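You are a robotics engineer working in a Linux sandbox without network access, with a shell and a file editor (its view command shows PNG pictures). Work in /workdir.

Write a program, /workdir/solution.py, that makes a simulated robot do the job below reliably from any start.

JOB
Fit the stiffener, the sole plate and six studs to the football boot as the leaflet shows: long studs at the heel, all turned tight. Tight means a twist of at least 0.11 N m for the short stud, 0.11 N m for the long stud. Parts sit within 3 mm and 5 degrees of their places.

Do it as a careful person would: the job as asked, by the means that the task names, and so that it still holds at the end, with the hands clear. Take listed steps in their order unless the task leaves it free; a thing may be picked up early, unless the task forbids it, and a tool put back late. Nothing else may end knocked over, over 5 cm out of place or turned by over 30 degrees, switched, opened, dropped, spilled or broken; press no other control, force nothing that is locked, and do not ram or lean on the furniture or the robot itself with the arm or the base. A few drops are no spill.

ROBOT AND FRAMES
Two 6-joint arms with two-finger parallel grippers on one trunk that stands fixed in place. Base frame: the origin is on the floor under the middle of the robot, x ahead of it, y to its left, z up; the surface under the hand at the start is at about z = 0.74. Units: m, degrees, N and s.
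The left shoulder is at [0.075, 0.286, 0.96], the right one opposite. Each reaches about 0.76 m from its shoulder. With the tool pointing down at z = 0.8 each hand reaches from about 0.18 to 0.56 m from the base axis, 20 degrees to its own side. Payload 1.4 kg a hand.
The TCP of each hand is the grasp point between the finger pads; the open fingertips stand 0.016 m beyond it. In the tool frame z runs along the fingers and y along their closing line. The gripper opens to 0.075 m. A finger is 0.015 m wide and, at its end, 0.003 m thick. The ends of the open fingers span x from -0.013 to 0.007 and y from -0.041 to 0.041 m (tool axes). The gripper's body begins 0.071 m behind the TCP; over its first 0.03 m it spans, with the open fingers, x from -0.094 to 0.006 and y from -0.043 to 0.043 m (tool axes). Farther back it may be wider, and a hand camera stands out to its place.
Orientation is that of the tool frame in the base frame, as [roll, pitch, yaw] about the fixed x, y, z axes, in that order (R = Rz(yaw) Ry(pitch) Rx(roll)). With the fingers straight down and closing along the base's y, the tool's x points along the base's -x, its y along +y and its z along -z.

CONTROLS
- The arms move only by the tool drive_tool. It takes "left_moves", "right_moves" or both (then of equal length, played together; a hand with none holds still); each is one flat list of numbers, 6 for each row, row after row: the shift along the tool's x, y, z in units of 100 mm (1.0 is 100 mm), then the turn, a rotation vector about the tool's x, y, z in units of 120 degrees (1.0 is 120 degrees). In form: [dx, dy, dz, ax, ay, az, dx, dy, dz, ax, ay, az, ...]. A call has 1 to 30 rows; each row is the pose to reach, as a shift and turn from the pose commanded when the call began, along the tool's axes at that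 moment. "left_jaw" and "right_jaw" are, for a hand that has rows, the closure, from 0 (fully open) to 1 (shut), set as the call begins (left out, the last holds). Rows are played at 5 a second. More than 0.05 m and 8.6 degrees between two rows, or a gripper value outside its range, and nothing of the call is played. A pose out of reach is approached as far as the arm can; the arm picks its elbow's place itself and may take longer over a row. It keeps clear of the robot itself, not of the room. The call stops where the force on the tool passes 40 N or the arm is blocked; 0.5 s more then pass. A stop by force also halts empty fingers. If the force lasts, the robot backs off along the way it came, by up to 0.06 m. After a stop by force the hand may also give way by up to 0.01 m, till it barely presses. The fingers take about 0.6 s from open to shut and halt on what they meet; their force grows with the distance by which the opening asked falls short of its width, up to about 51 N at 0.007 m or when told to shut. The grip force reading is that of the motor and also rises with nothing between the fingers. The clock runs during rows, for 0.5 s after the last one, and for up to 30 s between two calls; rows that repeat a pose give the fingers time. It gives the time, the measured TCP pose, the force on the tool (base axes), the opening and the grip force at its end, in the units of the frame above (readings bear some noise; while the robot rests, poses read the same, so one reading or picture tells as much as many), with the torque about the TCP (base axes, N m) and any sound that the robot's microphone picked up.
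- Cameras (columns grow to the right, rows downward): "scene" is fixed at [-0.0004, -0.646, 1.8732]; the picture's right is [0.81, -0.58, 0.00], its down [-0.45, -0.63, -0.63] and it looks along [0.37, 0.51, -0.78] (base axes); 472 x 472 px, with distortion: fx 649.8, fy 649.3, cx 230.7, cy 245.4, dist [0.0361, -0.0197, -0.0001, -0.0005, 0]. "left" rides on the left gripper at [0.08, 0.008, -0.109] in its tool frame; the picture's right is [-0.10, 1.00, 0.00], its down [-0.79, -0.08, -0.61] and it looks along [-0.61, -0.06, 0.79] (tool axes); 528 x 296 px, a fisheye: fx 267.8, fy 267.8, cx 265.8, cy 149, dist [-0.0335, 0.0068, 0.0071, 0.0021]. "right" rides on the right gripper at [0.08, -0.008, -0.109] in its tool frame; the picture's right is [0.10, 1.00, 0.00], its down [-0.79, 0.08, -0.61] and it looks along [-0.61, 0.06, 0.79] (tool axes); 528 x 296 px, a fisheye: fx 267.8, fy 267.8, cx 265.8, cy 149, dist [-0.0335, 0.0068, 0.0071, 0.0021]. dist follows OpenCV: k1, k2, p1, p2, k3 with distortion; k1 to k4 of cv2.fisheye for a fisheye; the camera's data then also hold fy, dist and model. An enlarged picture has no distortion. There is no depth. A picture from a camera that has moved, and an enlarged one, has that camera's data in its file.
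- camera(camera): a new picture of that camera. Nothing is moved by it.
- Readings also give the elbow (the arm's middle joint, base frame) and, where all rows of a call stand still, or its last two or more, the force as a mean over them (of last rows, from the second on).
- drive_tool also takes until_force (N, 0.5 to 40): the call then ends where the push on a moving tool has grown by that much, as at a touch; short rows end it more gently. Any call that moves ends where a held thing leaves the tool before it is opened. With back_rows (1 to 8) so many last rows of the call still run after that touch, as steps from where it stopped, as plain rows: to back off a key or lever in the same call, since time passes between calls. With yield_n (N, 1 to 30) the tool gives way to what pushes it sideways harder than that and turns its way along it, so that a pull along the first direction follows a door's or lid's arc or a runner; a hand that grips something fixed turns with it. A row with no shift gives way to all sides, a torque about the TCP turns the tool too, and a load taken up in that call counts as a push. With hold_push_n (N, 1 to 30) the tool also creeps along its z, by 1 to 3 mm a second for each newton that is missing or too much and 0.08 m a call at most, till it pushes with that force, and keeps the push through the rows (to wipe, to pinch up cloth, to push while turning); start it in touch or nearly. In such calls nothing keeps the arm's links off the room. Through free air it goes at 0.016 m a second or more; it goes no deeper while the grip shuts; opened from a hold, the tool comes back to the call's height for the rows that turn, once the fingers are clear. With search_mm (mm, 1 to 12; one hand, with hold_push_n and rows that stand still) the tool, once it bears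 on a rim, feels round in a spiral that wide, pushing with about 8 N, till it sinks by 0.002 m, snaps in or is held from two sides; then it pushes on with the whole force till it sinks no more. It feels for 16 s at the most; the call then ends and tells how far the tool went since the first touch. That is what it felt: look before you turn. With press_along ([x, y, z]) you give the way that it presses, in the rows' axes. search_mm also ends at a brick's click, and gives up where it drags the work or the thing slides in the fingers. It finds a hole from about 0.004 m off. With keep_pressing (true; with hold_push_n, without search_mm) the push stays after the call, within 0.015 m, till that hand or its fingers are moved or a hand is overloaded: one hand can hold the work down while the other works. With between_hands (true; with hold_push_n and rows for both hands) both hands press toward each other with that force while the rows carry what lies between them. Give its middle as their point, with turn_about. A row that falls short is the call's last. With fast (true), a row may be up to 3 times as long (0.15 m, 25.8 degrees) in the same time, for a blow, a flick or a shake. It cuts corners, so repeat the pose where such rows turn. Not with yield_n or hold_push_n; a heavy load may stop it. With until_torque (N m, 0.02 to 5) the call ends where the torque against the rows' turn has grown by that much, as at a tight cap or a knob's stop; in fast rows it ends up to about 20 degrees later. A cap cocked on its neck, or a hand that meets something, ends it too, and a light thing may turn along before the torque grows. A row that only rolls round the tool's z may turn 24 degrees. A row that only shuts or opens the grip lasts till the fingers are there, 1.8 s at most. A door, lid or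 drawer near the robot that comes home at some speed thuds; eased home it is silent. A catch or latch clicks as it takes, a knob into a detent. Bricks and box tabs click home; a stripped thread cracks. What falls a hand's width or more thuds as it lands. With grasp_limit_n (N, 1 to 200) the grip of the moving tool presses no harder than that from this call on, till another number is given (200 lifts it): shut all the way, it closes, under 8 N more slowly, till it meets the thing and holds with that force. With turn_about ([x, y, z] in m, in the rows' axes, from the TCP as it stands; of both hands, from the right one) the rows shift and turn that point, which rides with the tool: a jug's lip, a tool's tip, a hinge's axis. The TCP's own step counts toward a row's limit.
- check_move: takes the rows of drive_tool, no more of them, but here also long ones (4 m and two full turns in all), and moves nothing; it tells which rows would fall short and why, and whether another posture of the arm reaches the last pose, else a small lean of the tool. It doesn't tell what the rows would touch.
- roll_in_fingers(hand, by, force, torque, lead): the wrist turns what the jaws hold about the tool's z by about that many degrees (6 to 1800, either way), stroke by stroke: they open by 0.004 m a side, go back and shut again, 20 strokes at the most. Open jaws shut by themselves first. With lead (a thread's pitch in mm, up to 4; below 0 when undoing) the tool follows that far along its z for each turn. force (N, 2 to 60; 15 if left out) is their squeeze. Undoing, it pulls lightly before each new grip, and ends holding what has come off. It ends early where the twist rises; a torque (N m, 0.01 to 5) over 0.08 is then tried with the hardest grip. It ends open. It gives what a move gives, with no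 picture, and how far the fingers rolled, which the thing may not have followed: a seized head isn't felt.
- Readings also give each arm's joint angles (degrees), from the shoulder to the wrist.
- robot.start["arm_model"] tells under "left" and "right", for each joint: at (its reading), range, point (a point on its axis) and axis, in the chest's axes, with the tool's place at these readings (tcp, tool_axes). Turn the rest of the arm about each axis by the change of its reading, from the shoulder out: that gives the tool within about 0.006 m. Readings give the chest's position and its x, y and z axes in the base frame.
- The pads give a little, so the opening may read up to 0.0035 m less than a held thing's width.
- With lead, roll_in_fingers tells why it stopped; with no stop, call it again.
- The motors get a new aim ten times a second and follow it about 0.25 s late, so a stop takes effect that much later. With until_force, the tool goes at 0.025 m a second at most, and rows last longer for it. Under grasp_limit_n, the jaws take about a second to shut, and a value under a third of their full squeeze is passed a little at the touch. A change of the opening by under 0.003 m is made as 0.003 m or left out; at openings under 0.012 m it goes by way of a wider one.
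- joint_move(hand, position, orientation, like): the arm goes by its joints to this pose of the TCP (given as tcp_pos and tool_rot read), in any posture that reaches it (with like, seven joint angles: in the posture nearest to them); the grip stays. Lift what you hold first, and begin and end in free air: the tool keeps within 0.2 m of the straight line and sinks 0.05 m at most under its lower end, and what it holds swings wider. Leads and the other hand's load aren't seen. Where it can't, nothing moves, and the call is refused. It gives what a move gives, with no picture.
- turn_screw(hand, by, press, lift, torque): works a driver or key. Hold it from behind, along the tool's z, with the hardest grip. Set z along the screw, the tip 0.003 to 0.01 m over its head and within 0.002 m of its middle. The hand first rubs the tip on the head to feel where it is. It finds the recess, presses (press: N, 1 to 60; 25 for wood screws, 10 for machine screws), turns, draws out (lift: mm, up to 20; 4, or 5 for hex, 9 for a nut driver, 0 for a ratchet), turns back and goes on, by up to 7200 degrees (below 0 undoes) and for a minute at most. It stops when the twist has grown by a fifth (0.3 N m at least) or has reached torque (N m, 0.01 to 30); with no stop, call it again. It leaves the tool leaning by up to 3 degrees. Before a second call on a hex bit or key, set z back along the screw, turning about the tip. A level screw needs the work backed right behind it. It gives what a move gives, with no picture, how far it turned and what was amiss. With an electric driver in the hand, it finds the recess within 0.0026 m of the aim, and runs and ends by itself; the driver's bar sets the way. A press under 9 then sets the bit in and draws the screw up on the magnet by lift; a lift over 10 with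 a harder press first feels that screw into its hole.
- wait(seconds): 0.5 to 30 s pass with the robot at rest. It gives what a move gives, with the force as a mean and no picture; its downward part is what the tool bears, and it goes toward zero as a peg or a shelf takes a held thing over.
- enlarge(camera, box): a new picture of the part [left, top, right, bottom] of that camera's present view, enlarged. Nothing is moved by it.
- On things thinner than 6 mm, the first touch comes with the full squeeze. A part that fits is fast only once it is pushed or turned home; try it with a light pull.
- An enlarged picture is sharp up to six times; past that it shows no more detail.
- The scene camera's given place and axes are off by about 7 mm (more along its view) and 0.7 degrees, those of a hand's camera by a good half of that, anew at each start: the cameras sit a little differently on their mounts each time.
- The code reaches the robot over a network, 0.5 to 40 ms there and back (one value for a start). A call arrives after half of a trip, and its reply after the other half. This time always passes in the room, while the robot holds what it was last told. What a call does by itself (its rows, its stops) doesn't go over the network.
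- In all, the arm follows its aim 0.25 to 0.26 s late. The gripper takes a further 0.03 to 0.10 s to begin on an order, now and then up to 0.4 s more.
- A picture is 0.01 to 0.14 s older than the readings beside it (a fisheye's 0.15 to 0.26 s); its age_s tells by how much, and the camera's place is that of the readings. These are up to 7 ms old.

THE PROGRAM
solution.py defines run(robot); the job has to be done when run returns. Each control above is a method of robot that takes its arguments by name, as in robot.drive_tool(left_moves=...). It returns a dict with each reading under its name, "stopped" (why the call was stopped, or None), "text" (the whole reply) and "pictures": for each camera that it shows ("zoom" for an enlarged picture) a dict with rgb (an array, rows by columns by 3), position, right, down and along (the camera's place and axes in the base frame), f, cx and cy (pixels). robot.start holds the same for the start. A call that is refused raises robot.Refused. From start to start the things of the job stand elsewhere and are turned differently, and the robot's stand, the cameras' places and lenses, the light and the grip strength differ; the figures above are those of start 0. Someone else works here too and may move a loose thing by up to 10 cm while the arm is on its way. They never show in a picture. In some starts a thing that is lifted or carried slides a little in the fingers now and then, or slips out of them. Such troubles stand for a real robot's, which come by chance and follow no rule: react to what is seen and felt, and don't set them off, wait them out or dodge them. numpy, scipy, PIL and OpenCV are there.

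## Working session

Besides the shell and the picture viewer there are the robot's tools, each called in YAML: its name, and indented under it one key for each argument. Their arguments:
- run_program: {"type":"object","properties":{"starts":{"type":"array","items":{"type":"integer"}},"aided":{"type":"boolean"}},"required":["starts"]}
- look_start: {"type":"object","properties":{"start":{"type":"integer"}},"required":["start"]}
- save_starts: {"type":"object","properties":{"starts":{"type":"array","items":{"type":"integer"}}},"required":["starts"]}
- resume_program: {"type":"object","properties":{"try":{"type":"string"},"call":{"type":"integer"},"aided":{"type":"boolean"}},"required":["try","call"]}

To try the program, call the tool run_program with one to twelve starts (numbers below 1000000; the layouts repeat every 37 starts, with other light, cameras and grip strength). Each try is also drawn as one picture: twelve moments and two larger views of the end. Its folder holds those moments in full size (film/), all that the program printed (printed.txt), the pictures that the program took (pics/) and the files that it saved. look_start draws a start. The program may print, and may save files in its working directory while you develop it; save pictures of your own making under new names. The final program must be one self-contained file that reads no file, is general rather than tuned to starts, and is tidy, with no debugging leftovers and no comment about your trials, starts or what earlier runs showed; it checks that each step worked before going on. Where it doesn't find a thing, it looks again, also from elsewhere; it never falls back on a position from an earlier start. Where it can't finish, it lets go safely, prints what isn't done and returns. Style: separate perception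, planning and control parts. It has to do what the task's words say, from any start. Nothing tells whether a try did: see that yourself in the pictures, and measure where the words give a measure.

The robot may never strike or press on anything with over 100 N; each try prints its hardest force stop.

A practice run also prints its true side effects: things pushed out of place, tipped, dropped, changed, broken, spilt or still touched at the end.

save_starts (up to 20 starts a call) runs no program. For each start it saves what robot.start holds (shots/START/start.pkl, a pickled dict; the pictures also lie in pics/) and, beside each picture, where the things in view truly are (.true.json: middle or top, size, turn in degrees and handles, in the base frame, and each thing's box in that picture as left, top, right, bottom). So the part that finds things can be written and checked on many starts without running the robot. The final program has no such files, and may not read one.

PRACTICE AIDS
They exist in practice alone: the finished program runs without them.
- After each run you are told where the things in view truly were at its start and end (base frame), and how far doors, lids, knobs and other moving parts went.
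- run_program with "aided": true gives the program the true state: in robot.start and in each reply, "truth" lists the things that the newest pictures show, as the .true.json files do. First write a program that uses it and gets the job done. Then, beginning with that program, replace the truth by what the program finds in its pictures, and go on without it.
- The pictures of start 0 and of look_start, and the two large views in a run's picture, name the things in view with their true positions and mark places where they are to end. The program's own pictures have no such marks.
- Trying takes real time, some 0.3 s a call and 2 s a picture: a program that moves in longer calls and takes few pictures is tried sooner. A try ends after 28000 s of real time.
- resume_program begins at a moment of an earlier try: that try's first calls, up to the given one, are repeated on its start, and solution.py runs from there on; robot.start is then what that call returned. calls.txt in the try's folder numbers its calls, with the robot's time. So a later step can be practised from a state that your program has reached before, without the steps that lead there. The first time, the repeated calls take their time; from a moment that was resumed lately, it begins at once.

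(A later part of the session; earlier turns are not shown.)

```bash
cd /workdir && cat src/f_job.py
```

```text
# ====================================================================== the job

# What a hand carries: its pose in the hand, the tool's pose when it was taken, and the heading to set it with.
Load = namedtuple("Load", "name held origin heading")

# A stud that stands in its thread: the heading of a pair of flats on the boot, and its height over the plate.
Started = namedtuple("Started", "heading height")

# How far (mm and degrees along each axis) a thing may be from where it is expected.
LYING, STANDING_FAST, HELD = (5, 5, 4, 0.4, 0.4, 3), (2, 2, 2, 0.5, 0.5, 0.5), (4, 4, 3, 1.5, 1.5, 2)


class Job:
    def __init__(self, robot):
        self.robot = robot
        self.left, self.right = Arm(robot, "left"), Arm(robot, "right")
        self.left.partner, self.right.partner = self.right, self.left
        self.block, self.stock, self.fitted = None, {}, []
        self.last_seen = {STIFFENER.name: BASE["left"] + [0.54, 0, 0], PLATE.name: BASE["left"] + [0.38, 0, 0],
                          STUD_BLOCK.name: BASE["right"] + [0.4, 0.05, 0], BOOT.name: np.array([0.5, 0, SOLE_Z])}
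        self.load, self.started, self.carried = None, None, set()

    def seen_by(self, arm, frame):
        """A pose known to the other arm, in this arm's terms; the boot is their common ground."""
        return arm.boot @ inverse(arm.partner.boot) @ frame

    def other_hand(self, arm):
        other = arm.partner
        return [solid.moved(self.seen_by(arm, other.tool)) for solid in gripper_solids(other.gap)]

    def park(self, arm):
        outward = np.sign(BASE[arm.side][1])
        arm.travel(within_reach(arm.side, 15 * outward, 0.28, 1.0, 0, 10))

    def park_both(self):
        """Parks the higher hand first, unless the other one is in its way."""
        higher = max((self.left, self.right), key=lambda arm: corner_of(arm.tool)[2])
        try:
            self.park(higher)
            self.park(higher.partner)
        except Stopped:
            self.park(higher.partner)
            self.park(higher)

    # ---- finding things

    def spot(self, arm, thing, centre, half):
        """Looks for a thing round a place from where the camera is now."""
        unsure = 1.0 if len(arm.calibration.records) > 3 else 4.0
        hidden = arm.blockers([BOOT_BODY.moved(arm.boot)] if thing.level == TABLE_Z else [])
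        for guess in likely_poses(arm.picture(), arm.camera, hidden, thing, centre, half):
            views = arm.close_ups(thing, guess, 25 * MM)
            sighting = arm.locate(views, thing.model, guess, (10, 10, 4 * unsure, 0.7 * unsure, 0.7 * unsure, 5), 18, 6)
            for _ in range(2):
                if sighting.support < 0.85:
                    spread = (10, 10, 2 * unsure, unsure, unsure, 5)
                    sighting = arm.locate(views, thing.model, sighting.pose, spread, 8, 2)
            note(arm, views, "spot " + thing.name, thing.model, sighting)
            if sighting.support > (0.45 if thing is BOOT else 0.83) and sighting.count > 25:
                return sighting.pose
        return None

    def find(self, arm, thing):
        """Looks for a thing from one place after another, first round the place where it was last seen."""
        near = self.last_seen[thing.name]
        places = [BASE[arm.side] + rot_z(angle) @ [distance, 0, 0]
                  for angle in (0, -30, 30) for distance in (0.42, 0.58, 0.28)]
        for place in [near] + sorted(places, key=lambda place: norm(place[:2] - near[:2])):
            target = np.array([*place[:2], thing.level])
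            height = 0.36 if thing is BOOT else 0.42
            arm.travel(overlook(arm.side, arm.calibration.mount(), target, height), gap=0.075)
            frame = None
            if thing.name in self.carried:
                frame = self.spot(arm, thing._replace(level=SOLE_Z), arm.boot[:3, 3], 0.17)
            if frame is None:
                frame = self.spot(arm, thing, target, 0.36)
            if frame is not None:
                self.last_seen[thing.name] = frame[:3, 3]
                return frame
        raise Trouble("the %s is not to be seen" % thing.name)

    def sight(self, arm, thing, frame, spread, reach_mm, turn=0, solids=(), details=()):
        """Sights a thing near that pose, more widely if need be; details are places to enlarge as well."""
        for reach in (reach_mm, reach_mm + 8, reach_mm + 20):
            views = arm.close_ups(thing, frame, (6 + reach) * MM)
            views += [arm.close_up([place], (25 + reach) * MM) for place in details]
            sighting = arm.locate(views, thing.model, frame, spread, reach, turn, solids)
            note(arm, views, thing.name, thing.model, sighting)
            if sighting.support > 0.6:
                return sighting
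        raise Trouble("the %s camera doesn't see the %s where it should be" % (arm.side, thing.name))

    # ---- getting to know the arms

    def seat_camera(self, arm):
        """Finds from the fingertips where the camera sits on the hand."""
        views = [arm.close_up([carry(arm.tool, [0, side * arm.gap / 2, 8 * MM])], 15 * MM) for side in (-1, 1)]
        sighting = fingers_in(views, inverse(arm.calibration.mount()), arm.gap)
        log("fingers", sighting.support)
        if sighting.support > 0.7:
            arm.calibration.add_fingers(sighting)
        return sighting.support > 0.7

    def calibrate(self, arm):
        """Looks at the boot from many postures to learn how the arm's readings err."""
        outward = np.sign(BASE[arm.side][1])
        for angle in (15, 0, 30):
            arm.travel(within_reach(arm.side, angle * outward, 0.28, 1.0, 0, angle / 3), gap=0.075)
            if self.seat_camera(arm):
                break
        else:
            raise Trouble("the %s camera doesn't see its fingers" % arm.side)
        boot = self.find(arm, BOOT)
        for inward, aside, height, swing, pitch in (
                (0.09, 0.03, 0.09, 0, 28), (0.05, 0.05, 0.06, 45, 33), (0.05, 0.05, 0.06, -45, 33),
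                (0, 0, 0.04, -30, 46), (0, 0, 0.04, 30, 46), (0, 0.08, 0.04, 0, 40), (0.01, -0.06, 0.04, 0, 48),
                (0.07, 0.04, 0.07, 20, 25), (0.02, 0.05, 0.03, -20, 38), (0.03, 0.0, 0.04, 10, 42)):
            place = np.array([boot[0, 3] - inward, boot[1, 3] + aside * outward, SOLE_Z + height])
            angle, distance = polar(arm.side, corner_pose(place, 0, 0))[:2]
            arm.move(within_reach(arm.side, angle, distance, place[2], swing, pitch, 4))
            new = len(arm.calibration.records) < 3
            views = arm.close_ups(BOOT, boot, (15 if new else 5) * MM)
            sighting = arm.locate(views, boot_model, boot, (10, 10, 10, 4, 4, 4), 25 if new else 8, 4 if new else 1)
            for _ in range(2):
                if sighting.support < 0.75:
                    sighting = arm.locate(views, boot_model, sighting.pose, (10, 10, 10, 4, 4, 4), 15, 2)
            note(arm, views, "calibrate", boot_model, sighting)
            if sighting.support > 0.55:
                arm.calibration.add_boot(arm.q, arm.torques, arm.slack,
                                         sighting._replace(pose=inverse(arm.camera) @ sighting.pose))
                boot = arm.boot
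        log("calibration", arm.calibration.values, "misfit", np.sqrt(np.mean(arm.calibration._misfit(arm.calibration.values)[34:] ** 2)), arm.lag)
        if len(arm.calibration.records) < 5:
            raise Trouble("the %s camera doesn't see the boot well" % arm.side)
        self.park(arm)

    # ---- the stiffener and the plate

    def rake(self, arm, part):
        """Draws a far stiffener nearer by one end."""
        first, last = raking_poses(arm.side, part)
        arm.travel(backed_off(arm.side, first, 0.035), gap=0.0)
        first, last = raking_poses(arm.side, self.sight(arm, STIFFENER, part, LYING, 12, 5).pose)
        arm.move(backed_off(arm.side, first, 0.018), pace=0.3)
        arm.settle(first, within=1.5, degrees=3)
        arm.move(*[shift(*(last - first)[:3, 3] * share) @ first for share in (0.25, 0.5, 0.75, 1)], pace=0.2)
        arm.move(shift(z=0.03) @ last)

    def take(self, arm, thing, part, grasp):
        """Grips a part that lies on the table and lifts it."""
        tool, gap, width = grasp
        grip = inverse(part) @ tool
        arm.travel(backed_off(arm.side, tool, 0.035), gap=gap)
        part = self.sight(arm, thing, part, LYING, 14, 4).pose
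        arm.move(shift(z=0.009) @ part @ grip, pace=0.3)
        for _ in range(3):
            arm.settle(part @ grip, within=0.8, degrees=2, tries=6)
            part = self.sight(arm, thing, part, (4, 4, 1.5, 0.4, 0.4, 3), 3, 1).pose
            if not arm.correction(part @ grip, FINGER_CORNER, 1.5, 1.2, 3).any():
                break
        arm.grip(0.0, 200, rows=6)
        log("gap", arm.gap)
        if not width - 4 * MM < arm.gap < width + 1.5 * MM:
            arm.withdraw(gap, 0.03)
            raise Trouble("the fingers missed the %s" % thing.name)
        tool = arm.tool
        part = level(corner_of(tool), wrap(heading_of(tool) - yaw_of(part), 90)) @ shift(*-corner_of(tool)) @ part
        if abs(wrap(heading_of(tool) - yaw_of(part))) > 90 and thing.period == 180:
            part = part @ pose(rot_z(180))
        self.load = Load(thing.name, inverse(tool) @ part, tool, None)
        self.carried.add(thing.name)
        arm.move(*[raised(arm.side, tool, corner_of(tool)[2] + height, -2) for height in (0.015, 0.04)], pace=0.3)
        if on_boot(part):
            self.park(arm)

    def let_go(self, arm):
        """Takes the push off the load, so that the hand won't drop as it opens, and notes where the load stays."""
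        arm.relax(lean=0.4)
        self.last_seen[self.load.name], self.load = corner_of(arm.tool), None

    def put_down(self, arm, tool):
        """Takes the held part to that pose of the tool and lets it go."""
        arm.travel(backed_off(arm.side, tool, 0.012), pace=0.6)
        arm.settle(backed_off(arm.side, tool, 0.007), within=0.8, height=1.5, degrees=3, tries=6)
        arm.lower(0.011)
        self.let_go(arm)
        arm.withdraw(arm.gap + 0.018, 0.035)

    def check_hold(self, arm, thing):
        """Sees how the part lies in the hand, where it may have slid or swung between the pads."""
        views, sightings = arm.close_ups(thing, arm.tool @ self.load.held, 20 * MM), []
        for swing in (0, 5, -5, 11, -11, 18, -18):
            guess = arm.tool @ pose(rot_y(swing), FINGER_CORNER) @ shift(*-FINGER_CORNER) @ self.load.held
            sightings.append(arm.locate(views, thing.model, guess, (5, 5, 3, 3, 3, 3), 10, 4))
            note(arm, views, thing.name, thing.model, sightings[-1])
            if sightings[-1].support > 0.75:
                break
        best = max(sightings, key=lambda sighting: sighting.support)
        if best.support < 0.6:
            raise Trouble("the %s has slid far in the fingers" % thing.name)
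        log("hold", offset(self.load.held, inverse(arm.tool) @ best.pose))
        self.load = self.load._replace(held=inverse(arm.tool) @ best.pose)
        return self.load.held

    def watch_boot(self, watcher, target, heading, elevation, tools):
        """Stations the other arm's camera beside the poses of the hand at work."""
        watcher.travel(watching_pose(watcher.side, watcher.calibration.mount(), carry(watcher.boot, target),
                                     heading, elevation, [self.seen_by(watcher, tool) for tool in tools]), gap=0.075)
        watcher.relax()

    def sight_laying(self, thing, boot, guess, part):
        """Where a part is on the boot; boot is the right arm's sighting, part about where the left arm has it.

        The left camera helps with the stiffener; the plate hides the boot from it.
        """
        left, right = self.left, self.right
        seen = self.sight(right, thing, boot.pose @ guess, HELD, 3, 1, self.other_hand(right))
        sightings = [relative(seen, boot, right.camera[:3, 3], 0.002)]
        if thing is STIFFENER:
            seen = self.sight(left, thing, part, HELD, 3, 1)
            below = seen.pose @ inverse(sightings[0].pose)
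            below = self.sight(left, BOOT, level(below[:3, 3], yaw_of(left.boot)), STANDING_FAST, 4, 0,
                               [solid.moved(seen.pose) for solid in (FLANGE, RIB)])
            sightings.append(relative(seen, below, left.camera[:3, 3], 0.002))
        log("   sightings", [offset(guess, s.pose) for s in sightings])
        return fused(sightings)

    def lay(self, thing, seat, hover, heading, degrees):
        """Brings the held part to its seat on the boot, as the other arm's camera guides it, and lets it go."""
        arm, held = self.left, self.check_hold(self.left, thing)
        goal = arm.boot @ seat @ inverse(held)
        self.watch_boot(self.right, seat[:3, 3], heading, 38, [goal, shift(z=0.07) @ goal])
        under = BOOT if thing is STIFFENER else BOOT._replace(model=stiffened_boot_model)
        boot = self.sight(self.right, under, self.right.boot, STANDING_FAST, 4)
        arm.travel(backed_off(arm.side, goal, 0.035), pace=0.6)
        held = self.check_hold(arm, thing)
        point, goal = held[:3, 3], arm.boot @ seat @ inverse(held)

        def look():
            """The part's offset from its seat, and the tool's pose that would seat it."""
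            part = arm.tool @ held
            where = self.sight_laying(thing, boot, seat @ inverse(goal @ held) @ part, part)
            log("lay", offset(seat, where))
            return inverse(seat) @ where, part @ inverse(where) @ seat @ inverse(held)

        def above(lean):
            return level_as(backed_off(arm.side, goal, hover), arm.tool, point, lean)

        for _ in range(4):
            arm.move(backed_off(arm.side, goal, hover + 0.008), pace=0.3)
            for _ in range(6):
                arm.settle(above(1.5), point, 0.4, 1.5, degrees, tries=5)
                off, goal = look()
                if not arm.correction(above(2.2), point, 0.7, 2.5, 1.4 * degrees).any():
                    break
            arm.lower(off[2, 3] + 0.003)
            arm.press(3)
            log("pressed")
            off, goal = look()
            if is_seated(off):
                break
            arm.lower(-hover)
        else:
            raise Trouble("the %s doesn't go home" % thing.name)
        part = arm.tool @ held
        self.let_go(arm)
        arm.withdraw(arm.gap + 0.02, 0.035)
        off = inverse(seat) @ self.sight_laying(thing, boot, seat @ off, part)
        log("let go", offset(np.eye(4), off))
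        if not is_seated(off):
            raise Trouble("the %s has left its seat" % thing.name)

    def fit_stiffener(self):
        arm = self.left
        for _ in range(4):
            if self.load:
                break
            part = self.find(arm, STIFFENER)
            grasp = rib_grasp(arm.side, part, arm.boot)
            if grasp:
                self.take(arm, STIFFENER, part, grasp)
            else:
                self.rake(arm, part)
        if not self.load:
            raise Trouble("the stiffener stays out of reach")
        self.lay(STIFFENER, shift(*POCKET), 6 * MM, 25, 0.7)

    def fit_plate(self):
        arm = self.left
        for _ in range(4):
            if self.load:
                break
            part = self.find(arm, PLATE)
            grasp = lug_grasp(arm.side, part, arm.boot)
            if grasp:
                self.take(arm, PLATE, part, grasp)
            else:
                grasp, target = plate_shift(arm.side, part, arm.boot)
                self.take(arm, PLATE, part, grasp)
                self.put_down(arm, target)
        if not self.load:
            raise Trouble("the sole plate stays out of reach")
        self.lay(PLATE, np.eye(4), 14 * MM, 55, 0.4)

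    # ---- the studs

    def survey_block(self):
        arm = self.right
        for _ in range(2):
            self.block = self.find(arm, STUD_BLOCK)
            self.stock = stock_in(arm.close_ups(STUD_BLOCK, self.block)[0], inverse(arm.camera) @ self.block)
            log("stock", self.stock)
            if len(self.stock) + len(self.fitted) == len(HOLES):
                break

    def sight_stud_in_block(self, seat, reach_mm, turn):
        thing, stud = STUD_BLOCK._replace(model=stocked_block_model(self.stock)), shift(*BLOCK_SEATS[seat], BLOCK_TOP)
        self.block = self.sight(self.right, thing, self.block, LYING, reach_mm, turn,
                                details=[(self.block @ stud)[:3, 3]]).pose
        return self.block @ stud

    def take_stud(self, hole):
        """Takes the nearest stud of the right kind from the block."""
        arm, heel = self.right, HOLE_IS_HEEL[hole]
        if self.block is None:
            self.survey_block()
        places = {seat: carry(self.block, [*BLOCK_SEATS[seat], BLOCK_TOP])
                  for seat in self.stock if self.stock[seat] == heel}
        if not places:
            raise Trouble("no %s stud is left in the block" % ("long" if heel else "short"))
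        seat = min(places, key=lambda seat: norm(places[seat] - BASE[arm.side]))
        arm.travel(stud_hover(arm.side, places[seat], arm.boot), gap=0.034)
        stud = self.sight_stud_in_block(seat, 14, 4)
        views = [arm.close_up([carry(stud, [0, 0, 6 * MM])], 14 * MM)]
        close = arm.locate(views, stud_model(heel, hexagon=False), stud, (1, 1, 1, 0.2, 0.2, 0.01)).pose
        turn = pose(rot_z(hexagon_turn(views, inverse(arm.camera) @ close, heel, arm.blockers())))
        note(arm, views, "hex", stud_model(heel), Sighting(close @ turn, 0, 0, 0))
        pitch, heading, setting = stud_transfer(arm.side, stud @ turn, arm.boot @ stud_seat(hole), arm.boot)
        log("transfer", seat, pitch, heading, setting, "hex", yaw_of(turn))
        goal = corner_pose(carry(stud, [0, 0, STUD_GRIP_Z]), heading, pitch)
        arm.move(shift(z=0.03) @ goal, shift(z=0.012) @ goal, backed_off(arm.side, goal, 0.006), pace=0.4)
        for _ in range(5):
            stud = self.sight_stud_in_block(seat, 3, 1)
            goal = corner_pose(carry(stud, [0, 0, STUD_GRIP_Z]), heading, pitch)
            log("approach", offset(level(corner_of(goal), heading), level(corner_of(arm.tool), heading_of(arm.tool))), pitch_of(arm.tool))
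            if not arm.correction(goal, FINGER_CORNER, 1.1, 0.8, 3).any():
                break
            arm.settle(goal, within=0.8, height=0.6, degrees=3, tries=6)
        arm.grip(0.0, 200, rows=6)
        log("gap", arm.gap)
        if abs(arm.gap - STUD_FLATS + 0.5 * MM) > 0.9 * MM:
            arm.withdraw(0.034, 0.03)
            raise Trouble("the fingers didn't get a stud by its flats")
        tool = arm.tool
        aside = (corner_of(tool) - stud[:3, 3]) @ tool[:3, 1]
        stud = level(stud[:3, 3] + aside * tool[:3, 1], heading_of(tool))
        self.load = Load("stud", inverse(tool) @ stud, tool, setting)
        del self.stock[seat]
        arm.move(*[shift(z=height) @ tool for height in (0.01, 0.02, 0.04)], pace=0.3)

    def sight_washers(self, arm, hole, stud, margin):
        """Sights the plate round a hole, past a stud at about that pose on the boot, and mends the arm's bias."""
        heel = HOLE_IS_HEEL[hole]
        places = np.vstack([at_height(HOLES[HOLE_IS_HEEL == heel], PLATE_TOP), stud[:3, 3] + 6 * MM * UP])
        views = [arm.close_up(carry(arm.boot, places), margin)]
        hidden = self.in_the_way(arm) + studs_at([(arm.boot @ stud, heel)])
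        plate = arm.seek(views, plate_model, arm.boot, (2, 2, 2, 0.4, 0.4, 0.4), 4, hidden)
        if plate.support < 0.7:
            wider = arm.locate(views, plate_model, arm.boot, (10, 10, 10, 0.4, 0.4, 0.4), 20, solids=hidden)
            plate = max(plate, wider, key=lambda sighting: sighting.support)
        log("      plate %.2f %d" % (plate.support, plate.count), offset(arm.boot, plate.pose), arm.bias * 1e3)
        if plate.support < 0.45:
            note(arm, views, "washers", plate_model, plate)
            raise Trouble("the %s camera doesn't see the plate's washers" % arm.side)
        miss = ((plate.pose - arm.boot) @ stud_seat(hole))[:3, 3]
        if norm(miss) > 2.5 * MM:
            arm.bias = arm.bias + miss
        return plate, views

    def in_the_way(self, arm):
        return self.other_hand(arm) + studs_at([(arm.boot @ stud_seat(k), HOLE_IS_HEEL[k]) for k in self.fitted])

    def sight_stud(self, arm, hole, guess, spread=(1, 1, 1, 1.5, 1.5, 4), in_hand=False):
        """Where a stud is on the boot, as this camera sees it beside the plate's washers, and where the boot is."""
        plate, views = self.sight_washers(arm, hole, guess, 17 * MM)
        expected = arm.tool @ self.load.held if in_hand else plate.pose @ guess
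        stud = arm.seek(views, stud_model(HOLE_IS_HEEL[hole], thread=True), expected, spread, 3, self.in_the_way(arm))
        note(arm, views, "stud", together(stud_model(HOLE_IS_HEEL[hole]), placed(plate_model, inverse(stud.pose) @ plate.pose)), stud)
        log("      stud", offset(stud_seat(hole), inverse(plate.pose) @ stud.pose))
        return relative(stud, plate, arm.camera[:3, 3], 0.03), plate.pose

    def sight_held_stud(self, hole):
        """Where the stud in the right hand is on the boot, as both cameras see it."""
        arm, held = self.right, self.load.held
        own, boot = self.sight_stud(arm, hole, inverse(arm.boot) @ arm.tool @ held, in_hand=True)
        where = fused([own, self.sight_stud(self.left, hole, own.pose)[0]])
        slid = inverse(arm.tool @ held) @ boot @ where
        log("held", offset(stud_seat(hole), where), "slid", offset(np.eye(4), slid))
        if norm(slid[:3, 3]) > 5 * MM or tilt_of(slid) > 8:
            self.load = self.load._replace(held=held @ slid)
            raise Trouble("a stud has slid in the fingers")
        return where

    def aim_stud(self, hole):
        """Brings the held stud's tip over the hole; gives its height above the insert."""
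        arm, tip = self.right, np.array([0, 0, -THREAD_LENGTH])
        point = carry(self.load.held, tip)
        for _ in range(7):
            miss = np.r_[HOLES[hole], INSERT_TOP] - carry(self.sight_held_stud(hole), tip)
            goal = backed_off(arm.side, shift(*(arm.boot[:3, :3] @ miss)) @ arm.tool, 0.007)
            if not arm.correction(goal, point, 0.5, 5, 3).any():
                break
            arm.settle(goal, point, 0.3, 4, 3, tries=5)
        return -miss[2]

    def try_thread(self):
        """Tries the held stud with a light pull, and lets it go if its thread holds it."""
        arm = self.right
        seat = (arm.boot @ stud_seat(STUD_ORDER[len(self.fitted)]))[:3, 3]
        arm.relax()
        before = (arm.tool @ self.load.held)[:3, 3]
        arm.lower(-0.01)
        rise = (arm.tool @ self.load.held)[2, 3] - before[2]
        log("pulled", rise * 1e3, (before - seat) * 1e3)
        if rise > 0.003 or norm(before - seat) > 0.01:
            return False
        self.load, self.started = None, Started(heading_of(arm.tool) - yaw_of(arm.boot), STARTED_HEIGHT)
        arm.withdraw(0.03, 0.025)
        return True

    def start_stud(self, hole):
        """Sets the held stud into its insert and presses and turns it till the thread takes."""
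        arm, held, seat = self.right, self.load.held, stud_seat(hole)

        def above(straight, backed):
            upright = level(carry(arm.boot @ seat, straight * UP), self.load.heading) @ inverse(held)
            return backed_off(arm.side, upright, backed)

        arm.travel(above(0.0, 0.035), pace=0.6)
        self.sight_washers(arm, hole, inverse(arm.boot) @ arm.tool @ held, 35 * MM)
        for _ in range(4):
            arm.move(above(0.005, 0.007), pace=0.3)
            arm.lower(self.aim_stud(hole) + 0.003)
            arm.press(4)
            log("pressed", "model", offset(seat, inverse(arm.boot) @ arm.tool @ held))
            arm.swing(arm.tool, (arm.tool @ held)[:3, 3], 0, -FIRST_TURN, 4)
            if self.try_thread():
                return
        raise Trouble("a stud doesn't take in its thread")

    def follow_stud(self, arm, hole):
        """Mends the reckoned height of the started stud by sight; gives its seat as this arm finds it."""
        seat, (heading, height) = stud_seat(hole), self.started
        stud, boot = self.sight_stud(arm, hole, seat @ level(height * UP, heading), (0.3, 0.3, 1, 0.3, 0.3, 4))
        log("standing", offset(seat, stud.pose), height * 1e3)
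        height += np.clip((inverse(seat) @ stud.pose)[2, 3] - height, -MM, MM)
        self.started = Started(heading, float(np.clip(height, 0, STARTED_HEIGHT)))
        return (boot @ seat)[:3, 3]

    def screw_home(self, arm, hole):
        """Runs the started stud in, stroke by stroke, and turns it tight."""
        seat = (arm.boot @ stud_seat(hole))[:3, 3]
        pitch, low = stroke_plan(arm.side, seat)
        heading = low + 10 + (self.started.heading + yaw_of(arm.boot) - low - 10) % STROKE
        above = backed_off(arm.side, corner_pose(seat, heading, pitch), 0.028)
        if norm(corner_of(arm.tool) - corner_of(above)) > 0.02:
            arm.travel(above, gap=0.03)
        else:
            arm.move(above, pace=0.5, gap=0.03)
        seat = self.follow_stud(arm, hole)
        goal = corner_pose(seat + (self.started.height + TURNING_GRIP_Z) * UP, heading, pitch)
        arm.move(backed_off(arm.side, goal, 0.003), pace=0.3)
        arm.settle(goal, within=1.5, height=1.2, degrees=3, tries=5)
        wrench = Wrench(arm, pitch, low, heading)
        for stroke in range(45):
            if stroke % 7 == 1:
                seat = self.follow_stud(arm, hole)
            height = self.started.height
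            place = seat + (height + TURNING_GRIP_Z) * UP
            tight = wrench.stroke(place, wary=height < 1.5 * MM)
            self.started = Started(heading_of(arm.tool) - yaw_of(arm.boot),
                                   max(0.0, height - STROKE / 360 * THREAD_PITCH))
            if tight:
                arm.withdraw(0.03, 0.025)
                self.follow_stud(arm, hole)
                if self.started.height > 1.5 * MM:
                    raise Trouble("a stud is tight before it is down")
                return
            wrench.go_back(place)
        raise Trouble("a stud doesn't get tight")

    def fit_stud(self, hole):
        """The right hand starts a stud as the left one watches; the nearer hand screws it home, the other away."""
        seat = stud_seat(hole)
        if self.started is None:
            if not self.load:
                self.take_stud(hole)
            place = (self.right.boot @ seat)[:3, 3]
            at_work = [corner_pose(place + z * UP, bearing("right", place) + swing, 40)
                       for swing in (-35, 0, 35) for z in (0, 0.05)]
            self.watch_boot(self.left, seat[:3, 3], -60, 27, at_work)
            checkpoint("held%d" % hole, self.robot, self)
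            self.start_stud(hole)
            checkpoint("started%d" % hole, self.robot, self)
        arm = self.left if HOLE_IS_HEEL[hole] else self.right
        self.park(arm.partner)
        self.screw_home(arm, hole)
        self.fitted.append(hole)
        self.started = None

    # ---- the whole

    def prepare(self):
        self.park(self.right)
        for arm in (self.left, self.right):
            if len(arm.calibration.records) < 5:
                self.calibrate(arm)

    def steps(self):
        studs = [("stud %d (%s)" % (number, "long" if HOLE_IS_HEEL[hole] else "short"), partial(self.fit_stud, hole))
                 for number, hole in enumerate(STUD_ORDER, 1)]
        return [("finding the boot", self.prepare), ("the stiffener", self.fit_stiffener),
                ("the sole plate", self.fit_plate)] + studs

    def recover(self, afresh):
        """Brings both hands clear after a trouble. A held part stays in its hand, unless it is to be taken afresh."""
        self.block = None
        carrier = self.right if self.load and self.load.name == "stud" else self.left
        if self.load:
            carrier.grip(0.0)
            if not carrier.holds:
                self.let_go(carrier)
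            elif carrier is self.right:
                self.try_thread()
        for arm in (self.left, self.right):
            if not (self.load and arm is carrier):
                arm.grip(min(0.075, arm.gap + 0.018))
        self.park_both()
        if afresh and carrier is self.left:
            self.put_back()

    def put_back(self):
        """Lays what is still held where it was taken."""
        for arm in (self.left, self.right):
            if self.load and arm.holds:
                self.put_down(arm, self.load.origin)

    def finish(self):
        for step in (self.put_back, self.park_both):
            self.succeeds(step, 1)

    def succeeds(self, step, tries):
        for attempt in range(tries):
            try:
                if attempt:
                    self.recover(afresh=attempt % 2 == 0)
                step()
                return True
            except (Trouble, self.robot.Refused, np.linalg.LinAlgError) as trouble:
                print("Trouble: %s." % trouble)
                snapshot(self)
        return False

    def carry_out(self, first=0):
        steps = self.steps()[first:]
        while steps and self.succeeds(steps[0][1], 6):
            steps.pop(0)
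            checkpoint("step%d" % (9 - len(steps)), self.robot, self)
        self.finish()
        print("Not done: %s." % ", ".join(name for name, _ in steps) if steps else "All parts are fitted and tight.")
```

```bash
cd /workdir && sed -n 40,125p runs/051_start242/log.txt | cut -c1-220; ls runs/051_start242 | head -30
```

```text
  127  112    sightings ['(1.0 -0.3 1.1 | -0.3 -0.4 -0.5)', '(0.0 0.3 0.8 | 0.4 0.1 -0.0)']
  127  112 lay (1.1 3.0 5.9 | 1.9 -0.7 -0.1)
  128  114   o056 r stiffener [557.93  32.93 861.04] yaw -91.1 tilt 1.5 0.99 96
  128  115   o057 l stiffener [541.63  32.32 866.01] yaw -90.2 tilt 2.1 1.00 101
  128  117   o059 l boot [541.1   -0.37 862.62] yaw -90.0 tilt 0.4 0.79 248
  128  117    sightings ['(0.2 -1.8 0.9 | -0.2 -0.4 -0.6)', '(-1.1 -0.7 0.2 | 0.6 0.2 -0.0)']
  128  117 lay (0.1 0.5 5.5 | 1.6 -0.5 -0.2)
  132  119 pressed
  132  120   o060 r stiffener [560.98  34.61 853.63] yaw -89.3 tilt 1.3 0.96 90
  132  121   o061 l stiffener [540.39  34.75 861.91] yaw -90.0 tilt 0.8 0.99 102
  132  123   o063 l boot [540.91  -0.2  862.78] yaw -90.0 tilt 0.4 0.77 210
  132  123    sightings ['(-1.0 3.0 -1.6 | -2.0 1.1 1.2)', '(-2.9 0.1 1.1 | -0.7 1.6 0.1)']
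  132  123 lay (0.0 -0.5 0.8 | -1.0 0.5 0.1)
  137  127   o064 r stiffener [561.    34.84 853.1 ] yaw -88.9 tilt 3.4 0.97 113
  137  128   o065 l stiffener [540.36  33.78 861.43] yaw -90.2 tilt 0.7 0.98 120
  137  130   o067 l boot [540.78   0.84 862.46] yaw -90.0 tilt 0.1 0.98 310
  137  130    sightings ['(-1.3 2.9 -2.5 | -2.2 0.6 1.4)', '(-1.0 0.0 0.2 | 1.6 0.2 -0.3)']
  137  130 let go (0.0 -0.5 0.5 | -2.2 0.3 -0.0)
CHECKPOINT step2 130
  141  134   o069 l spot sole plate [462.12 311.24 738.91] yaw -68.8 tilt 0.4 0.99 319
  146  137   o071 l sole plate [462.32 312.66 736.43] yaw -68.5 tilt 0.7 1.00 303
  154  145   o073 l sole plate [462.77 312.87 736.32] yaw -68.5 tilt 0.6 1.00 231
  156  146 gap 0.039
  158  149   o075 l sole plate [460.41 313.36 774.45] yaw -68.7 tilt 0.4 0.91 254
  158  149 hold (-0.6 -0.0 0.1 | 0.1 0.0 -0.3)
  162  153   o077 r boot [559.72  -0.97 855.03] yaw -90.5 tilt 0.4 0.99 251
Trouble: the left arm was stopped (stopped in row 4 (left hand): the held thing left the tool; the commanded pose is now the measured one).
  File "solution.py", line 1214, in move_joints
    self.play(aims + aims[-1:] * hold, gap, **options)
    ~~~~~~~~~^^^^^^^^^^^^^^^^^^^^^^^^^^^^^^^^^^^^^^^^^
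  File "solution.py", line 2064, in _logged
    _play(self, aims, gap, **options)
    ~~~~~^^^^^^^^^^^^^^^^^^^^^^^^^^^^
  File "solution.py", line 1163, in play
    raise Stopped("the %s arm was stopped (%s)" % (self.side, cause))

  166  156 snapshot o078 0.0 0.0749
  179  170   o080 l spot sole plate [435.21 298.87 738.12] yaw -69.9 tilt 0.4 0.99 323
  183  173   o082 l sole plate [437.41 301.1  736.66] yaw -69.4 tilt 0.6 1.00 303
  191  180   o084 l sole plate [438.25 299.87 736.38] yaw -69.6 tilt 0.5 1.00 231
  196  185   o086 l sole plate [437.45 299.42 736.01] yaw -69.7 tilt 0.7 1.00 235
  199  186 gap 0.039
Trouble: the left arm was stopped (stopped in row 7 (left hand): the held thing left the tool; the commanded pose is now the measured one).
  File "solution.py", line 1214, in move_joints
    self.play(aims + aims[-1:] * hold, gap, **options)
    ~~~~~~~~~^^^^^^^^^^^^^^^^^^^^^^^^^^^^^^^^^^^^^^^^^
  File "solution.py", line 2064, in _logged
    _play(self, aims, gap, **options)
    ~~~~~^^^^^^^^^^^^^^^^^^^^^^^^^^^^
  File "solution.py", line 1163, in play
    raise Stopped("the %s arm was stopped (%s)" % (self.side, cause))

  202  189 snapshot o087 0.0 0.0749
  213  203   o089 l spot sole plate [430.33 289.41 738.46] yaw -73.8 tilt 0.4 1.00 313
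  217  206   o091 l sole plate [432.82 291.27 736.64] yaw -73.5 tilt 0.6 1.00 304
  225  213   o093 l sole plate [433.01 289.97 736.04] yaw -73.7 tilt 0.6 1.00 233
  227  214 gap 0.039
  229  217   o095 l sole plate [431.73 291.62 774.86] yaw -73.9 tilt 0.6 0.97 271
  229  217 hold (-1.8 -0.0 0.1 | 0.0 -0.0 -0.3)
  234  221   o097 r boot [559.07   0.64 855.48] yaw -90.4 tilt 0.3 1.00 253
  240  224   o099 l sole plate [533.55  -2.07 894.74] yaw -93.0 tilt 1.9 0.29 81
  240  224   o101 l sole plate [540.75  -0.38 892.98] yaw -89.8 tilt 1.9 0.89 250
  240  224 hold (-0.1 -0.4 -1.3 | -3.2 0.2 0.3)
  248  231   o103 r sole plate [561.26  -0.08 870.53] yaw -90.2 tilt 1.1 0.98 232
  248  231    sightings ['(-0.3 0.1 0.6 | 0.4 0.1 0.3)']
  248  231 lay (0.7 2.1 15.1 | 1.0 -0.8 0.2)
  252  233 pressed
  252  235   o105 r sole plate [559.02   1.02 855.66] yaw -90.5 tilt 0.4 0.95 225
  252  235    sightings ['(0.2 -1.7 0.2 | 0.1 0.0 -0.5)']
  252  235 lay (-0.4 -0.0 0.2 | -0.0 0.0 -0.1)
  257  240   o107 r sole plate [559.09   1.11 855.59] yaw -90.6 tilt 0.3 0.97 298
  257  240    sightings ['(-0.1 0.1 -0.1 | 0.1 -0.0 -0.0)']
  257  240 let go (-0.5 0.0 0.1 | 0.0 -0.0 -0.1)
CHECKPOINT step3 240
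  260  243   o108 r spot stud block [ 495.24 -307.79  731.63] yaw 120.0 tilt 0.5 1.00 133
  260  244 stock {0: True, 1: False, 2: False, 3: True, 4: False, 5: False}
  264  247   o110 r stud block [ 491.77 -307.08  731.  ] yaw 119.7 tilt 0.5 0.94 614
  264  248   o111 r hex [ 444.95 -276.11  749.5 ] yaw 157.2 tilt 0.5 0.00 0
  264  248 transfer 5 40 -22.8096 37 hex 37.5
  268  251   o113 r stud block [ 492.89 -305.4   730.98] yaw 119.9 tilt 0.4 0.97 512
  268  251 approach (1.2 -2.5 6.0 | 0.0 0.0 -0.0) 40.6052
  275  256   o115 r stud block [ 492.79 -306.04  730.25] yaw 119.8 tilt 0.4 0.97 457
  275  256 approach (-0.3 0.5 0.5 | 0.0 0.0 0.3) 40.403
  280  261   o117 r stud block [ 492.9  -306.93  730.44] yaw 119.6 tilt 0.4 0.97 457
  280  261 approach (-0.6 0.1 -0.2 | 0.0 0.0 0.1) 40.3596
  282  262 gap 0.0131
calls.txt
ck_held0.pkl
ck_held1.pkl
ck_held2.pkl
ck_held3.pkl
ck_held4.pkl
ck_held5.pkl
ck_started0.pkl
ck_started1.pkl
ck_started2.pkl
ck_started3.pkl
ck_started4.pkl
ck_started5.pkl
ck_step1.pkl
ck_step2.pkl
ck_step3.pkl
ck_step4.pkl
ck_step5.pkl
ck_step6.pkl
ck_step7.pkl
ck_step8.pkl
ck_step9.pkl
film
film.png
log.txt
moves.pkl
notes.pkl
o001_spot_boot.jpg
o002_spot_boot.jpg
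o003_calibrate.jpg
```

```bash
cd /workdir && cat src/e_control.py
```

```text
# ====================================================================== control

class Stopped(Trouble):
    """The robot ended a move early."""


class Arm:
    """One arm with its camera. Poses are true ones, as far as the calibration knows.

    The joints are springs with dry friction, so the arm keeps its own aim for each joint and sends that as rows.
    """

    LOOSE = np.array([1, 0, 0, 0, 1, 1])  # joints whose play no weight takes up

    def __init__(self, robot, side):
        self.robot, self.side, self.partner = robot, side, None
        self.slack, self.q, self.bias = np.zeros(6), None, np.zeros(3)
        picture = robot.start["pictures"][side]
        self.lens = View(picture)
        left, _, right = np.linalg.svd(np.array([picture["right"], picture["down"], picture["along"]]).T)
        camera = pose(left @ right, picture["position"])
        self.calibration = Calibration(side, inverse(self._read_pose(robot.start)) @ camera)
        self._take(robot.start)
        self.aim, self.adrift, self.shut = self.q.copy(), False, False
        self.lag = {1: np.array([0.3, 1.1, 0.65, 0.8, 0.65, 0.6]), -1: -np.array([0.3, 1.5, 1.0, 0.8, 0.65, 0.6])}
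        self.kick = {1: np.array([0.42, 2.0, 1.0, 1.5, 1.1, 1.0]), -1: np.array([0.42, 2.3, 1.9, 1.5, 1.1, 1.0])}

    # ---- readings

    def _read_pose(self, reply):
        rotation = Rotation.from_euler("xyz", reply[self.side + "_tool_rot"], degrees=True).as_matrix()
        return pose(rotation, reply[self.side + "_tcp_pos"])

    def _take(self, reply):
        """Reads the joints, refined by the tool's place, which is told more finely than they are."""
        angles = np.array(reply[self.side + "_joint angles"])[[0, 1, 3, 4, 5, 6]] - [0, 0, 0, 0, 90, 0]
        q = angles * ([-1, 1, 1, 1, 1, -1] if self.side == "left" else [1, 1, 1, 1, -1, 1])
        slope = levers(self.side, q, np.zeros(3))
        miss = np.array(reply[self.side + "_tcp_pos"]) - forward(self.side, q)[:3, 3]
        q = q + slope.T @ np.linalg.solve(slope @ slope.T + 1e-6 * np.eye(3), miss)
        if self.q is not None:
            self.slack = np.clip(self.slack + (q - self.q) / self.calibration.play, -1, 1)
        self.q, self.gap, self.reply = q, reply[self.side + "_finger_gap"], reply

    @property
    def rest(self):
        """How far the aim lies from a joint that no spring pulls."""
        return (self.lag[1] + self.lag[-1]) / 2 * heft(self.side, self.q)

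    @property
    def friction(self):
        return (self.lag[1] - self.lag[-1]) / 2 * heft(self.side, self.q)

    @property
    def torques(self):
        return weight_torques(self.side, self.q) - STIFFNESS * (self.aim - self.q - self.rest)

    @property
    def joints(self):
        return self.q + self.calibration.error(self.torques, self.slack)

    @property
    def tool(self):
        return forward(self.side, self.joints)

    @property
    def camera(self):
        return self.tool @ self.calibration.mount()

    @property
    def boot(self):
        """The boot as this arm finds it from about its present posture; a stretched arm's readings have a bias."""
        return shift(*self.bias) @ self.calibration.boot()

    @property
    def strained(self):
        """Whether a joint is farther from its aim than friction explains."""
        return bool((np.abs(self.aim - self.q - self.rest) > self.friction + 1.2).any())

    @property
    def holds(self):
        return self.shut and self.gap > 2 * MM

    def joints_for(self, tool):
        if ease_at(self.side, tool) < -5:
            raise Trouble("a pose is out of reach of the %s arm" % self.side)
        return solve_joints(self.side, tool)

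    # ---- moves

    def play(self, aims, gap=None, **options):
        """Sends aims for the joints as rows, 30 to a call."""
        for first in range(0, len(aims), 30):
            back = inverse(forward(self.side, self.aim))
            twists = np.array([to_twist(back @ forward(self.side, q)) for q in aims[first:first + 30]])
            options[self.side + "_moves"] = np.c_[twists[:, :3] * 10, np.degrees(twists[:, 3:]) / 120].ravel().tolist()
            if gap is not None:
                options[self.side + "_jaw"], self.shut = float(np.clip(1 - gap / 0.075, 0, 1)), gap == 0
            self._take(self.robot.drive_tool(**options))
            self.aim = np.array(aims[first:first + 30][-1], float)
            cause = self.reply["stopped"] or ("out of reach" if "out of reach" in self.reply["text"] else None)
            if cause or self.adrift:
                self.anchor()
            if cause:
                self.partner._take(self.reply)
                self.partner.anchor()
                raise Stopped("the %s arm was stopped (%s)" % (self.side, cause))

    def anchor(self):
        """Aims the arm at the place where it is; after a stop of either arm its aim is not known."""
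        self.aim, self.adrift = self.q.copy(), False
        tool = forward(self.side, self.aim)
        try:
            self._take(self.robot.joint_move(
                hand=self.side, position=tool[:3, 3].tolist(), like=self.reply[self.side + "_joint angles"],
                orientation=Rotation.from_matrix(tool[:3, :3]).as_euler("xyz", degrees=True).tolist()))
        except self.robot.Refused:
            self.adrift = True

    def rows(self, aims, pace=1.0):
        """Rows from the present aim through these aims, as long as the pace allows."""
        result, last = [], self.aim
        for aim in aims:
            count = 1
            while True:
                between = np.linspace(last, aim, count + 1)
                frames = [forward(self.side, q) for q in between]
                steps = np.array([to_twist(inverse(a) @ b) for a, b in zip(frames, frames[1:])])
                excess = max(np.linalg.norm(steps[:, :3], axis=1).max() / (0.045 * pace),
                             np.degrees(np.linalg.norm(steps[:, 3:], axis=1).max()) / (8 * pace))
                if excess <= 1:
                    break
                count = max(count + 1, int(count * excess))
            result += list(between[1:])
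            last = aim
        return result

    def led(self, way):
        """Aims that lead the joints along a way by as much as play and friction hold them back."""
        aims, last, side = [], self.joints, self.slack
        for q in way:
            share = np.clip((q - last) / 0.3, -1, 1)
            side = np.where(np.abs(share) > 0.3, np.sign(share), side)
            drive = np.where(self.LOOSE & (np.abs(share) < 0.5), 0.5 * side, share)
            lead = ((1 + drive) * self.lag[1] + (1 - drive) * self.lag[-1]) / 2 * heft(self.side, q)
            aim = self.calibration.readings_for(q) + self.calibration.play * side + lead
            aims.append(np.clip(aim, -AIM_RANGE, AIM_RANGE))
            last = q
        return aims

    def move(self, *tools, pace=1.0, gap=None, hold=3, **options):
        """Goes through the poses, straight in the joints from one to the next."""
        self.move_joints([self.joints_for(tool) for tool in tools], pace, gap, hold, **options)

    def move_joints(self, way, pace=1.0, gap=None, hold=3, **options):
        travel = way[-1] - (way[-2] if len(way) > 1 else self.joints)
        aims = self.rows(self.led(way), pace)
        self.play(aims + aims[-1:] * hold, gap, **options)
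        behind = (self.aim - self.q) / heft(self.side, self.q)
        for j in np.nonzero((np.abs(travel) > 2.5) & (not self.strained))[0]:
            lag = self.lag[int(np.sign(travel[j]))]
            lag[j] += 0.25 * np.clip(behind[j] - lag[j], -0.5, 0.5)

    def travel(self, goal, pace=1.0, gap=None):
        self.bias = np.zeros(3)
        self.move(*route(self.side, self.tool, goal), pace=pace, gap=gap)
        if self.strained:
            log("strained", self.aim - self.q)
            self.anchor()
            self.move(goal, pace=0.3)

    def at_ease(self, slack=None):
        """Offsets of the aim that leave each joint well within its friction, and its play taken up."""
        return self.rest + 0.5 * self.LOOSE * self.friction * (self.slack if slack is None else slack)

    def relax(self, lean=0.0):
        """Leaves the joints to their friction; the shoulder still leans down with that share of it."""
        aim = self.q + self.at_ease() + np.eye(6)[1] * lean * self.friction[1]
        self.play(self.rows([aim]) + [aim] * 2)

    def nudge(self, change):
        """Moves joints by less than their friction would let them, with one short kick each.

        The base is drawn along slowly instead, as the heavy arm would coast on through its play.
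        """
        before, change = self.joints, np.clip(change, -1.0, 1.0)
        sign = np.sign(change)
        slack = np.where(sign, sign, self.slack)
        start = self.q + self.calibration.play * (slack - self.slack)
        kick = np.where(sign > 0, self.kick[1], self.kick[-1]) * heft(self.side, self.q)
        peak = np.where(sign, start + sign * kick + change / 0.6, start + self.at_ease())
        after = start + change + self.at_ease(slack)
        drawn = np.linspace(self.q[0] + 0.6 * sign[0] * kick[0], start[0] + change[0] + sign[0] * kick[0],
                            2 + int(abs(start[0] + change[0] - self.q[0]) / 0.12)) if sign[0] else []
        peak[0] = after[0] = drawn[0] if sign[0] else self.aim[0]
        rows = self.rows([peak, after], 1.05)
        if len(rows) > 2 and np.count_nonzero(change) > 1:
            first = np.where(np.arange(6) == np.argmax(np.abs(peak - self.aim) * [1, 2, 1, 0.5, 0.5, 0.1]), change, 0)
            self.nudge(first)
            return self.nudge(change - first)
        if sign[0]:
            rows += [np.r_[base, after[1:]] for base in [*drawn[1:], drawn[-1], drawn[-1]]]
            after[0] = drawn[-1] - 0.4 * sign[0] * kick[0]
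        self.play(rows + [after] * 2)
        went = (self.joints - before) * sign
        for j in np.nonzero(change)[0]:
            kick, short = self.kick[int(sign[j])], abs(change[j]) - went[j]
            stuck = went[j] < min(0.04, 0.4 * abs(change[j]))
            more = (0.1 if j else 0.03) + 0.5 * short if stuck else np.clip(0.5 * short, -0.3, 0.3)
            kick[j] = np.clip(kick[j] + more, 0.1, 3.4)

    def correction(self, goal, point, within, height, degrees):
        """The change of the joints that is still due before the tool is at the goal.

        Small misses are left to the base, the wrist's pitch and, for the height, the shoulder.
        """
        tool, q = self.tool, self.joints
        slope = levers(self.side, q, point)
        if np.degrees(norm(to_twist(inverse(tool) @ goal)[3:])) > degrees:
            change = self.joints_for(goal) - q
            return np.where(np.abs(change) > [0.03, 0.06, 0.08, 0.1, 0.15, 0.15], change, 0)
        change = np.zeros(6)
        change[[0, 1, 3]] = np.linalg.solve(slope[:, [0, 1, 3]], carry(goal, point) - carry(tool, point))
        effect = np.linalg.norm(slope * change, axis=0) / MM
        return np.where(effect > [within, height, 0, within, 0, 0], change, 0)

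    def settle(self, goal, point=FINGER_CORNER, within=0.5, height=0.8, degrees=1.5, tries=12):
        """Brings a point of the tool to its place in the goal pose, within so many mm across and in height."""
        for _ in range(tries):
            change = self.correction(goal, point, within, height, degrees)
            if not change.any():
                return True
            if np.abs(change).max() > 2.0:
                self.move_joints([self.joints + change], pace=0.3)
            else:
                self.nudge(change)
        return False

    def pushing(self, q, newtons):
        """What the aims must lie beyond the joints for the fingertips to push down with that force."""
        return -newtons * np.degrees(levers(self.side, q, FINGER_CORNER)[2]) / STIFFNESS

    def lower(self, depth):
        """Lets the fingertips down by the shoulder alone, or up if the depth is negative."""
        start = self.q + self.at_ease()
        turn = -depth / levers(self.side, self.q, FINGER_CORNER)[2, 1]
        slip = np.sign(depth) * (self.friction[1] + 0.15)
        aims = [start + np.eye(6)[1] * (slip + part) for part in np.linspace(0, turn, 2 + int(abs(depth) / 0.004))]
        self.play(self.rows(aims) + aims[-1:] * 3)

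    def press(self, newtons):
        """Pushes straight down on what the fingers hold against."""
        aim = self.q + self.at_ease() + self.pushing(self.q, newtons) + np.eye(6)[1] * self.friction[1]
        self.play(self.rows([aim], 0.3) + [aim] * 3)

    def swing(self, tool, place, first, last, newtons=0.0, wait=0, gap=None, **options):
        """Takes the hand through that pose, turned from first to last about the upright through the place."""
        angles = np.linspace(first, last, 1 + max(1, int(np.ceil(abs(last - first) / 7))))[1:]
        way = [self.joints_for(level(place, angle) @ shift(*-place) @ tool) for angle in angles]
        aims = [aim + self.pushing(q, newtons) for aim, q in zip(self.led(way), way)]
        self.play([self.aim] * wait + self.rows(aims) + aims[-1:] * 2, gap, **options)

    @property
    def twist(self):
        """The torque on the tool about the upright, with the joints' friction in it."""
        return self.reply[self.side + "_moment"][2]

    def withdraw(self, gap, height):
        """Lets go and lifts the hand."""
        self.grip(gap)
        self.move(backed_off(self.side, self.tool, height), pace=0.4)

    def grip(self, gap, newtons=None, rows=3):
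        """Sets the jaws. A hand that bears on something may be taken as stopped, and is then told again."""
        options = {} if newtons is None else {"grasp_limit_n": newtons}
        try:
            self.play([self.aim] * rows, gap, **options)
        except Stopped:
            self.play([self.aim] * rows, gap, **options)

    # ---- pictures

    def picture(self):
        return View(self.robot.camera(camera=self.side)["pictures"][self.side])

    def close_up(self, points, margin=8 * MM):
        """An enlarged picture of these places."""
        points = carry(inverse(self.camera), points)
        pixels = self.lens.pixels(points)
        border = margin / MM * self.lens.pixels_per_mm(points).max()
        low, high = pixels.min(0) - border, pixels.max(0) + border
        half = np.clip((high - low) / 2, 44, self.lens.size / 2)
        middle = np.clip((low + high) / 2, half, self.lens.size - half)
        box = [int(v) for v in np.r_[middle - half, middle + half]]
        return View(self.robot.enlarge(camera=self.side, box=box)["pictures"]["zoom"])

    def close_ups(self, thing, frame, margin=8 * MM):
        """Enlarged pictures of a thing: a long one in two halves."""
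        points = thing.outline
        halves = [points[points[:, 0] < 0.02], points[points[:, 0] > -0.02]] if thing.marks else [points]
        return [self.close_up(carry(frame, half), margin) for half in halves]

    def blockers(self, solids=()):
        """The gripper and these bodies of the base frame, in the camera's frame."""
        seat, back = inverse(self.calibration.mount()), inverse(self.camera)
        return [solid.moved(seat) for solid in gripper_solids(self.gap)] + [solid.moved(back) for solid in solids]

    def locate(self, views, model, guess, spread, reach_mm=0, turn=0, solids=(), flat=True):
        """Fits a thing near the guessed pose; the sighting's pose is in the base frame.

        It is first sought in its own plane if it is flat, else across the line of sight.
        """
        camera, blockers = self.camera, self.blockers(solids)
        frame = inverse(camera) @ guess
        if reach_mm:
            frame = (slide(views, frame, model, blockers, reach_mm, turn) if flat
                     else slide_across(views, frame, model, blockers, reach_mm))
        wide = (7, 5, 4) if reach_mm >= 15 else ()
        sighting = align(views, frame, model, blockers, spread, wide + (3, 2, 1.3, 0.8, 0.6))
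        return sighting._replace(pose=camera @ sighting.pose)

    def seek(self, views, model, guess, spread, reach_mm, solids):
        """Locates a thing across the line of sight, and three times as widely if that fits poorly."""
        sightings = []
        for width in (1, 3):
            sightings.append(self.locate(views, model, guess, np.multiply(spread, width), reach_mm * width,
                                         solids=solids, flat=False))
            if sightings[-1].support > 0.5:
                break
        return max(sightings, key=lambda sighting: sighting.support)


class Wrench:
    """A hand that turns a standing stud by its flats, in strokes that end at the heading low."""

    def __init__(self, arm, pitch, low, heading):
        self.arm, self.pitch, self.low, self.heading = arm, pitch, low, heading
        self.idle, self.snug, self.offset = [], False, np.zeros(3)

    def turn(self, place, heading, **options):
        try:
            self.arm.swing(corner_pose(place, 0, self.pitch), place, self.heading, heading, **options)
            self.heading = heading
        except Stopped:
            self.heading = heading_of(self.arm.tool)
            raise

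    @property
    def twist(self):
        """The twist on the stud: what the arm reads beyond the friction of the idle strokes."""
        return self.arm.twist - (np.median(self.idle) if self.idle else 0.15)

    def stroke(self, place, wary):
        """One stroke, with a light grip till the stud is snug; tells whether it is tight."""
        if not self.snug:
            try:
                self.turn(place, self.low, wait=6, gap=0, grasp_limit_n=12, **({"until_torque": 0.1} if wary else {}))
                self.snug = self.twist > 0.1
                if not self.snug:
                    self.idle.append(self.arm.twist)
            except Stopped:
                log("stroke stopped")
                self.snug = True
            state(self.arm, "turned", place)
        return self.snug and self.tighten(place)

    def tighten(self, place):
        """Goes on in small steps with the hardest grip."""
        self.arm.grip(0, 200, rows=6)
        if abs(self.arm.gap - STUD_FLATS) > 2.5 * MM:
            raise Trouble("the fingers have lost the stud")
        twists = []
        while self.heading > self.low - 3:
            self.turn(place, self.heading - 3)
            twists.append(self.twist)
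            state(self.arm, "step %.2f" % twists[-1], place)
            if len(twists) > 1 and min(twists[-2:]) > 0.8 * TIGHT and np.mean(twists[-2:]) > TIGHT:
                return True
        self.snug = len(twists) < 8 or max(twists[-3:]) > 0.06
        self.arm.relax()
        return False

    def go_back(self, place):
        """Opens and turns back to the next pair of flats, making up for the miss of the time before."""
        self.turn(place + self.offset, self.heading + STROKE, wait=2, gap=0.03)
        state(self.arm, "back", place)
        self.offset = np.clip(self.offset + 0.6 * (place - corner_of(self.arm.tool)), -5 * MM, 5 * MM)
```

```bash
cd /workdir && grep -l "left the tool" runs/*/printed.txt runs/*/log.txt 2>/dev/null | while read f; do echo "$f: $(grep -c 'left hand): the held' $f) left, $(grep -c 'right hand): the held' $f) right"; done; grep -h "Trouble" runs/04[0-9]*/printed.txt runs/05*/printed.txt | sed 's/row [0-9]*/row N/' | sort | uniq -c | sort -rn | head -20
```

```text
runs/027_start1/printed.txt: 0 left, 1 right
runs/031_start0/printed.txt: 1 left, 0 right
runs/037_start25/printed.txt: 1 left, 0 right
runs/051_start242/printed.txt: 2 left, 0 right
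runs/037_start25/log.txt: 1 left, 0 right
runs/051_start242/log.txt: 2 left, 0 right
     16 Trouble: a stud has slid in the fingers.
      6 Trouble: the right arm was stopped (out of reach).
      5 Trouble: the left camera doesn't see the sole plate where it should be.
      2 Trouble: the left arm was stopped (stopped in row N (left hand): the held thing left the tool; the commanded pose is now the measured one).
      1 Trouble: the stiffener has left its seat.
      1 Trouble: the left camera doesn't see the stiffener where it should be.
      1 Trouble: the left arm was stopped (out of reach).
      1 <run_path>.Trouble: a pose is out of reach of the right arm
      1     raise Trouble("a pose is out of reach of the %s arm" % self.side)
```

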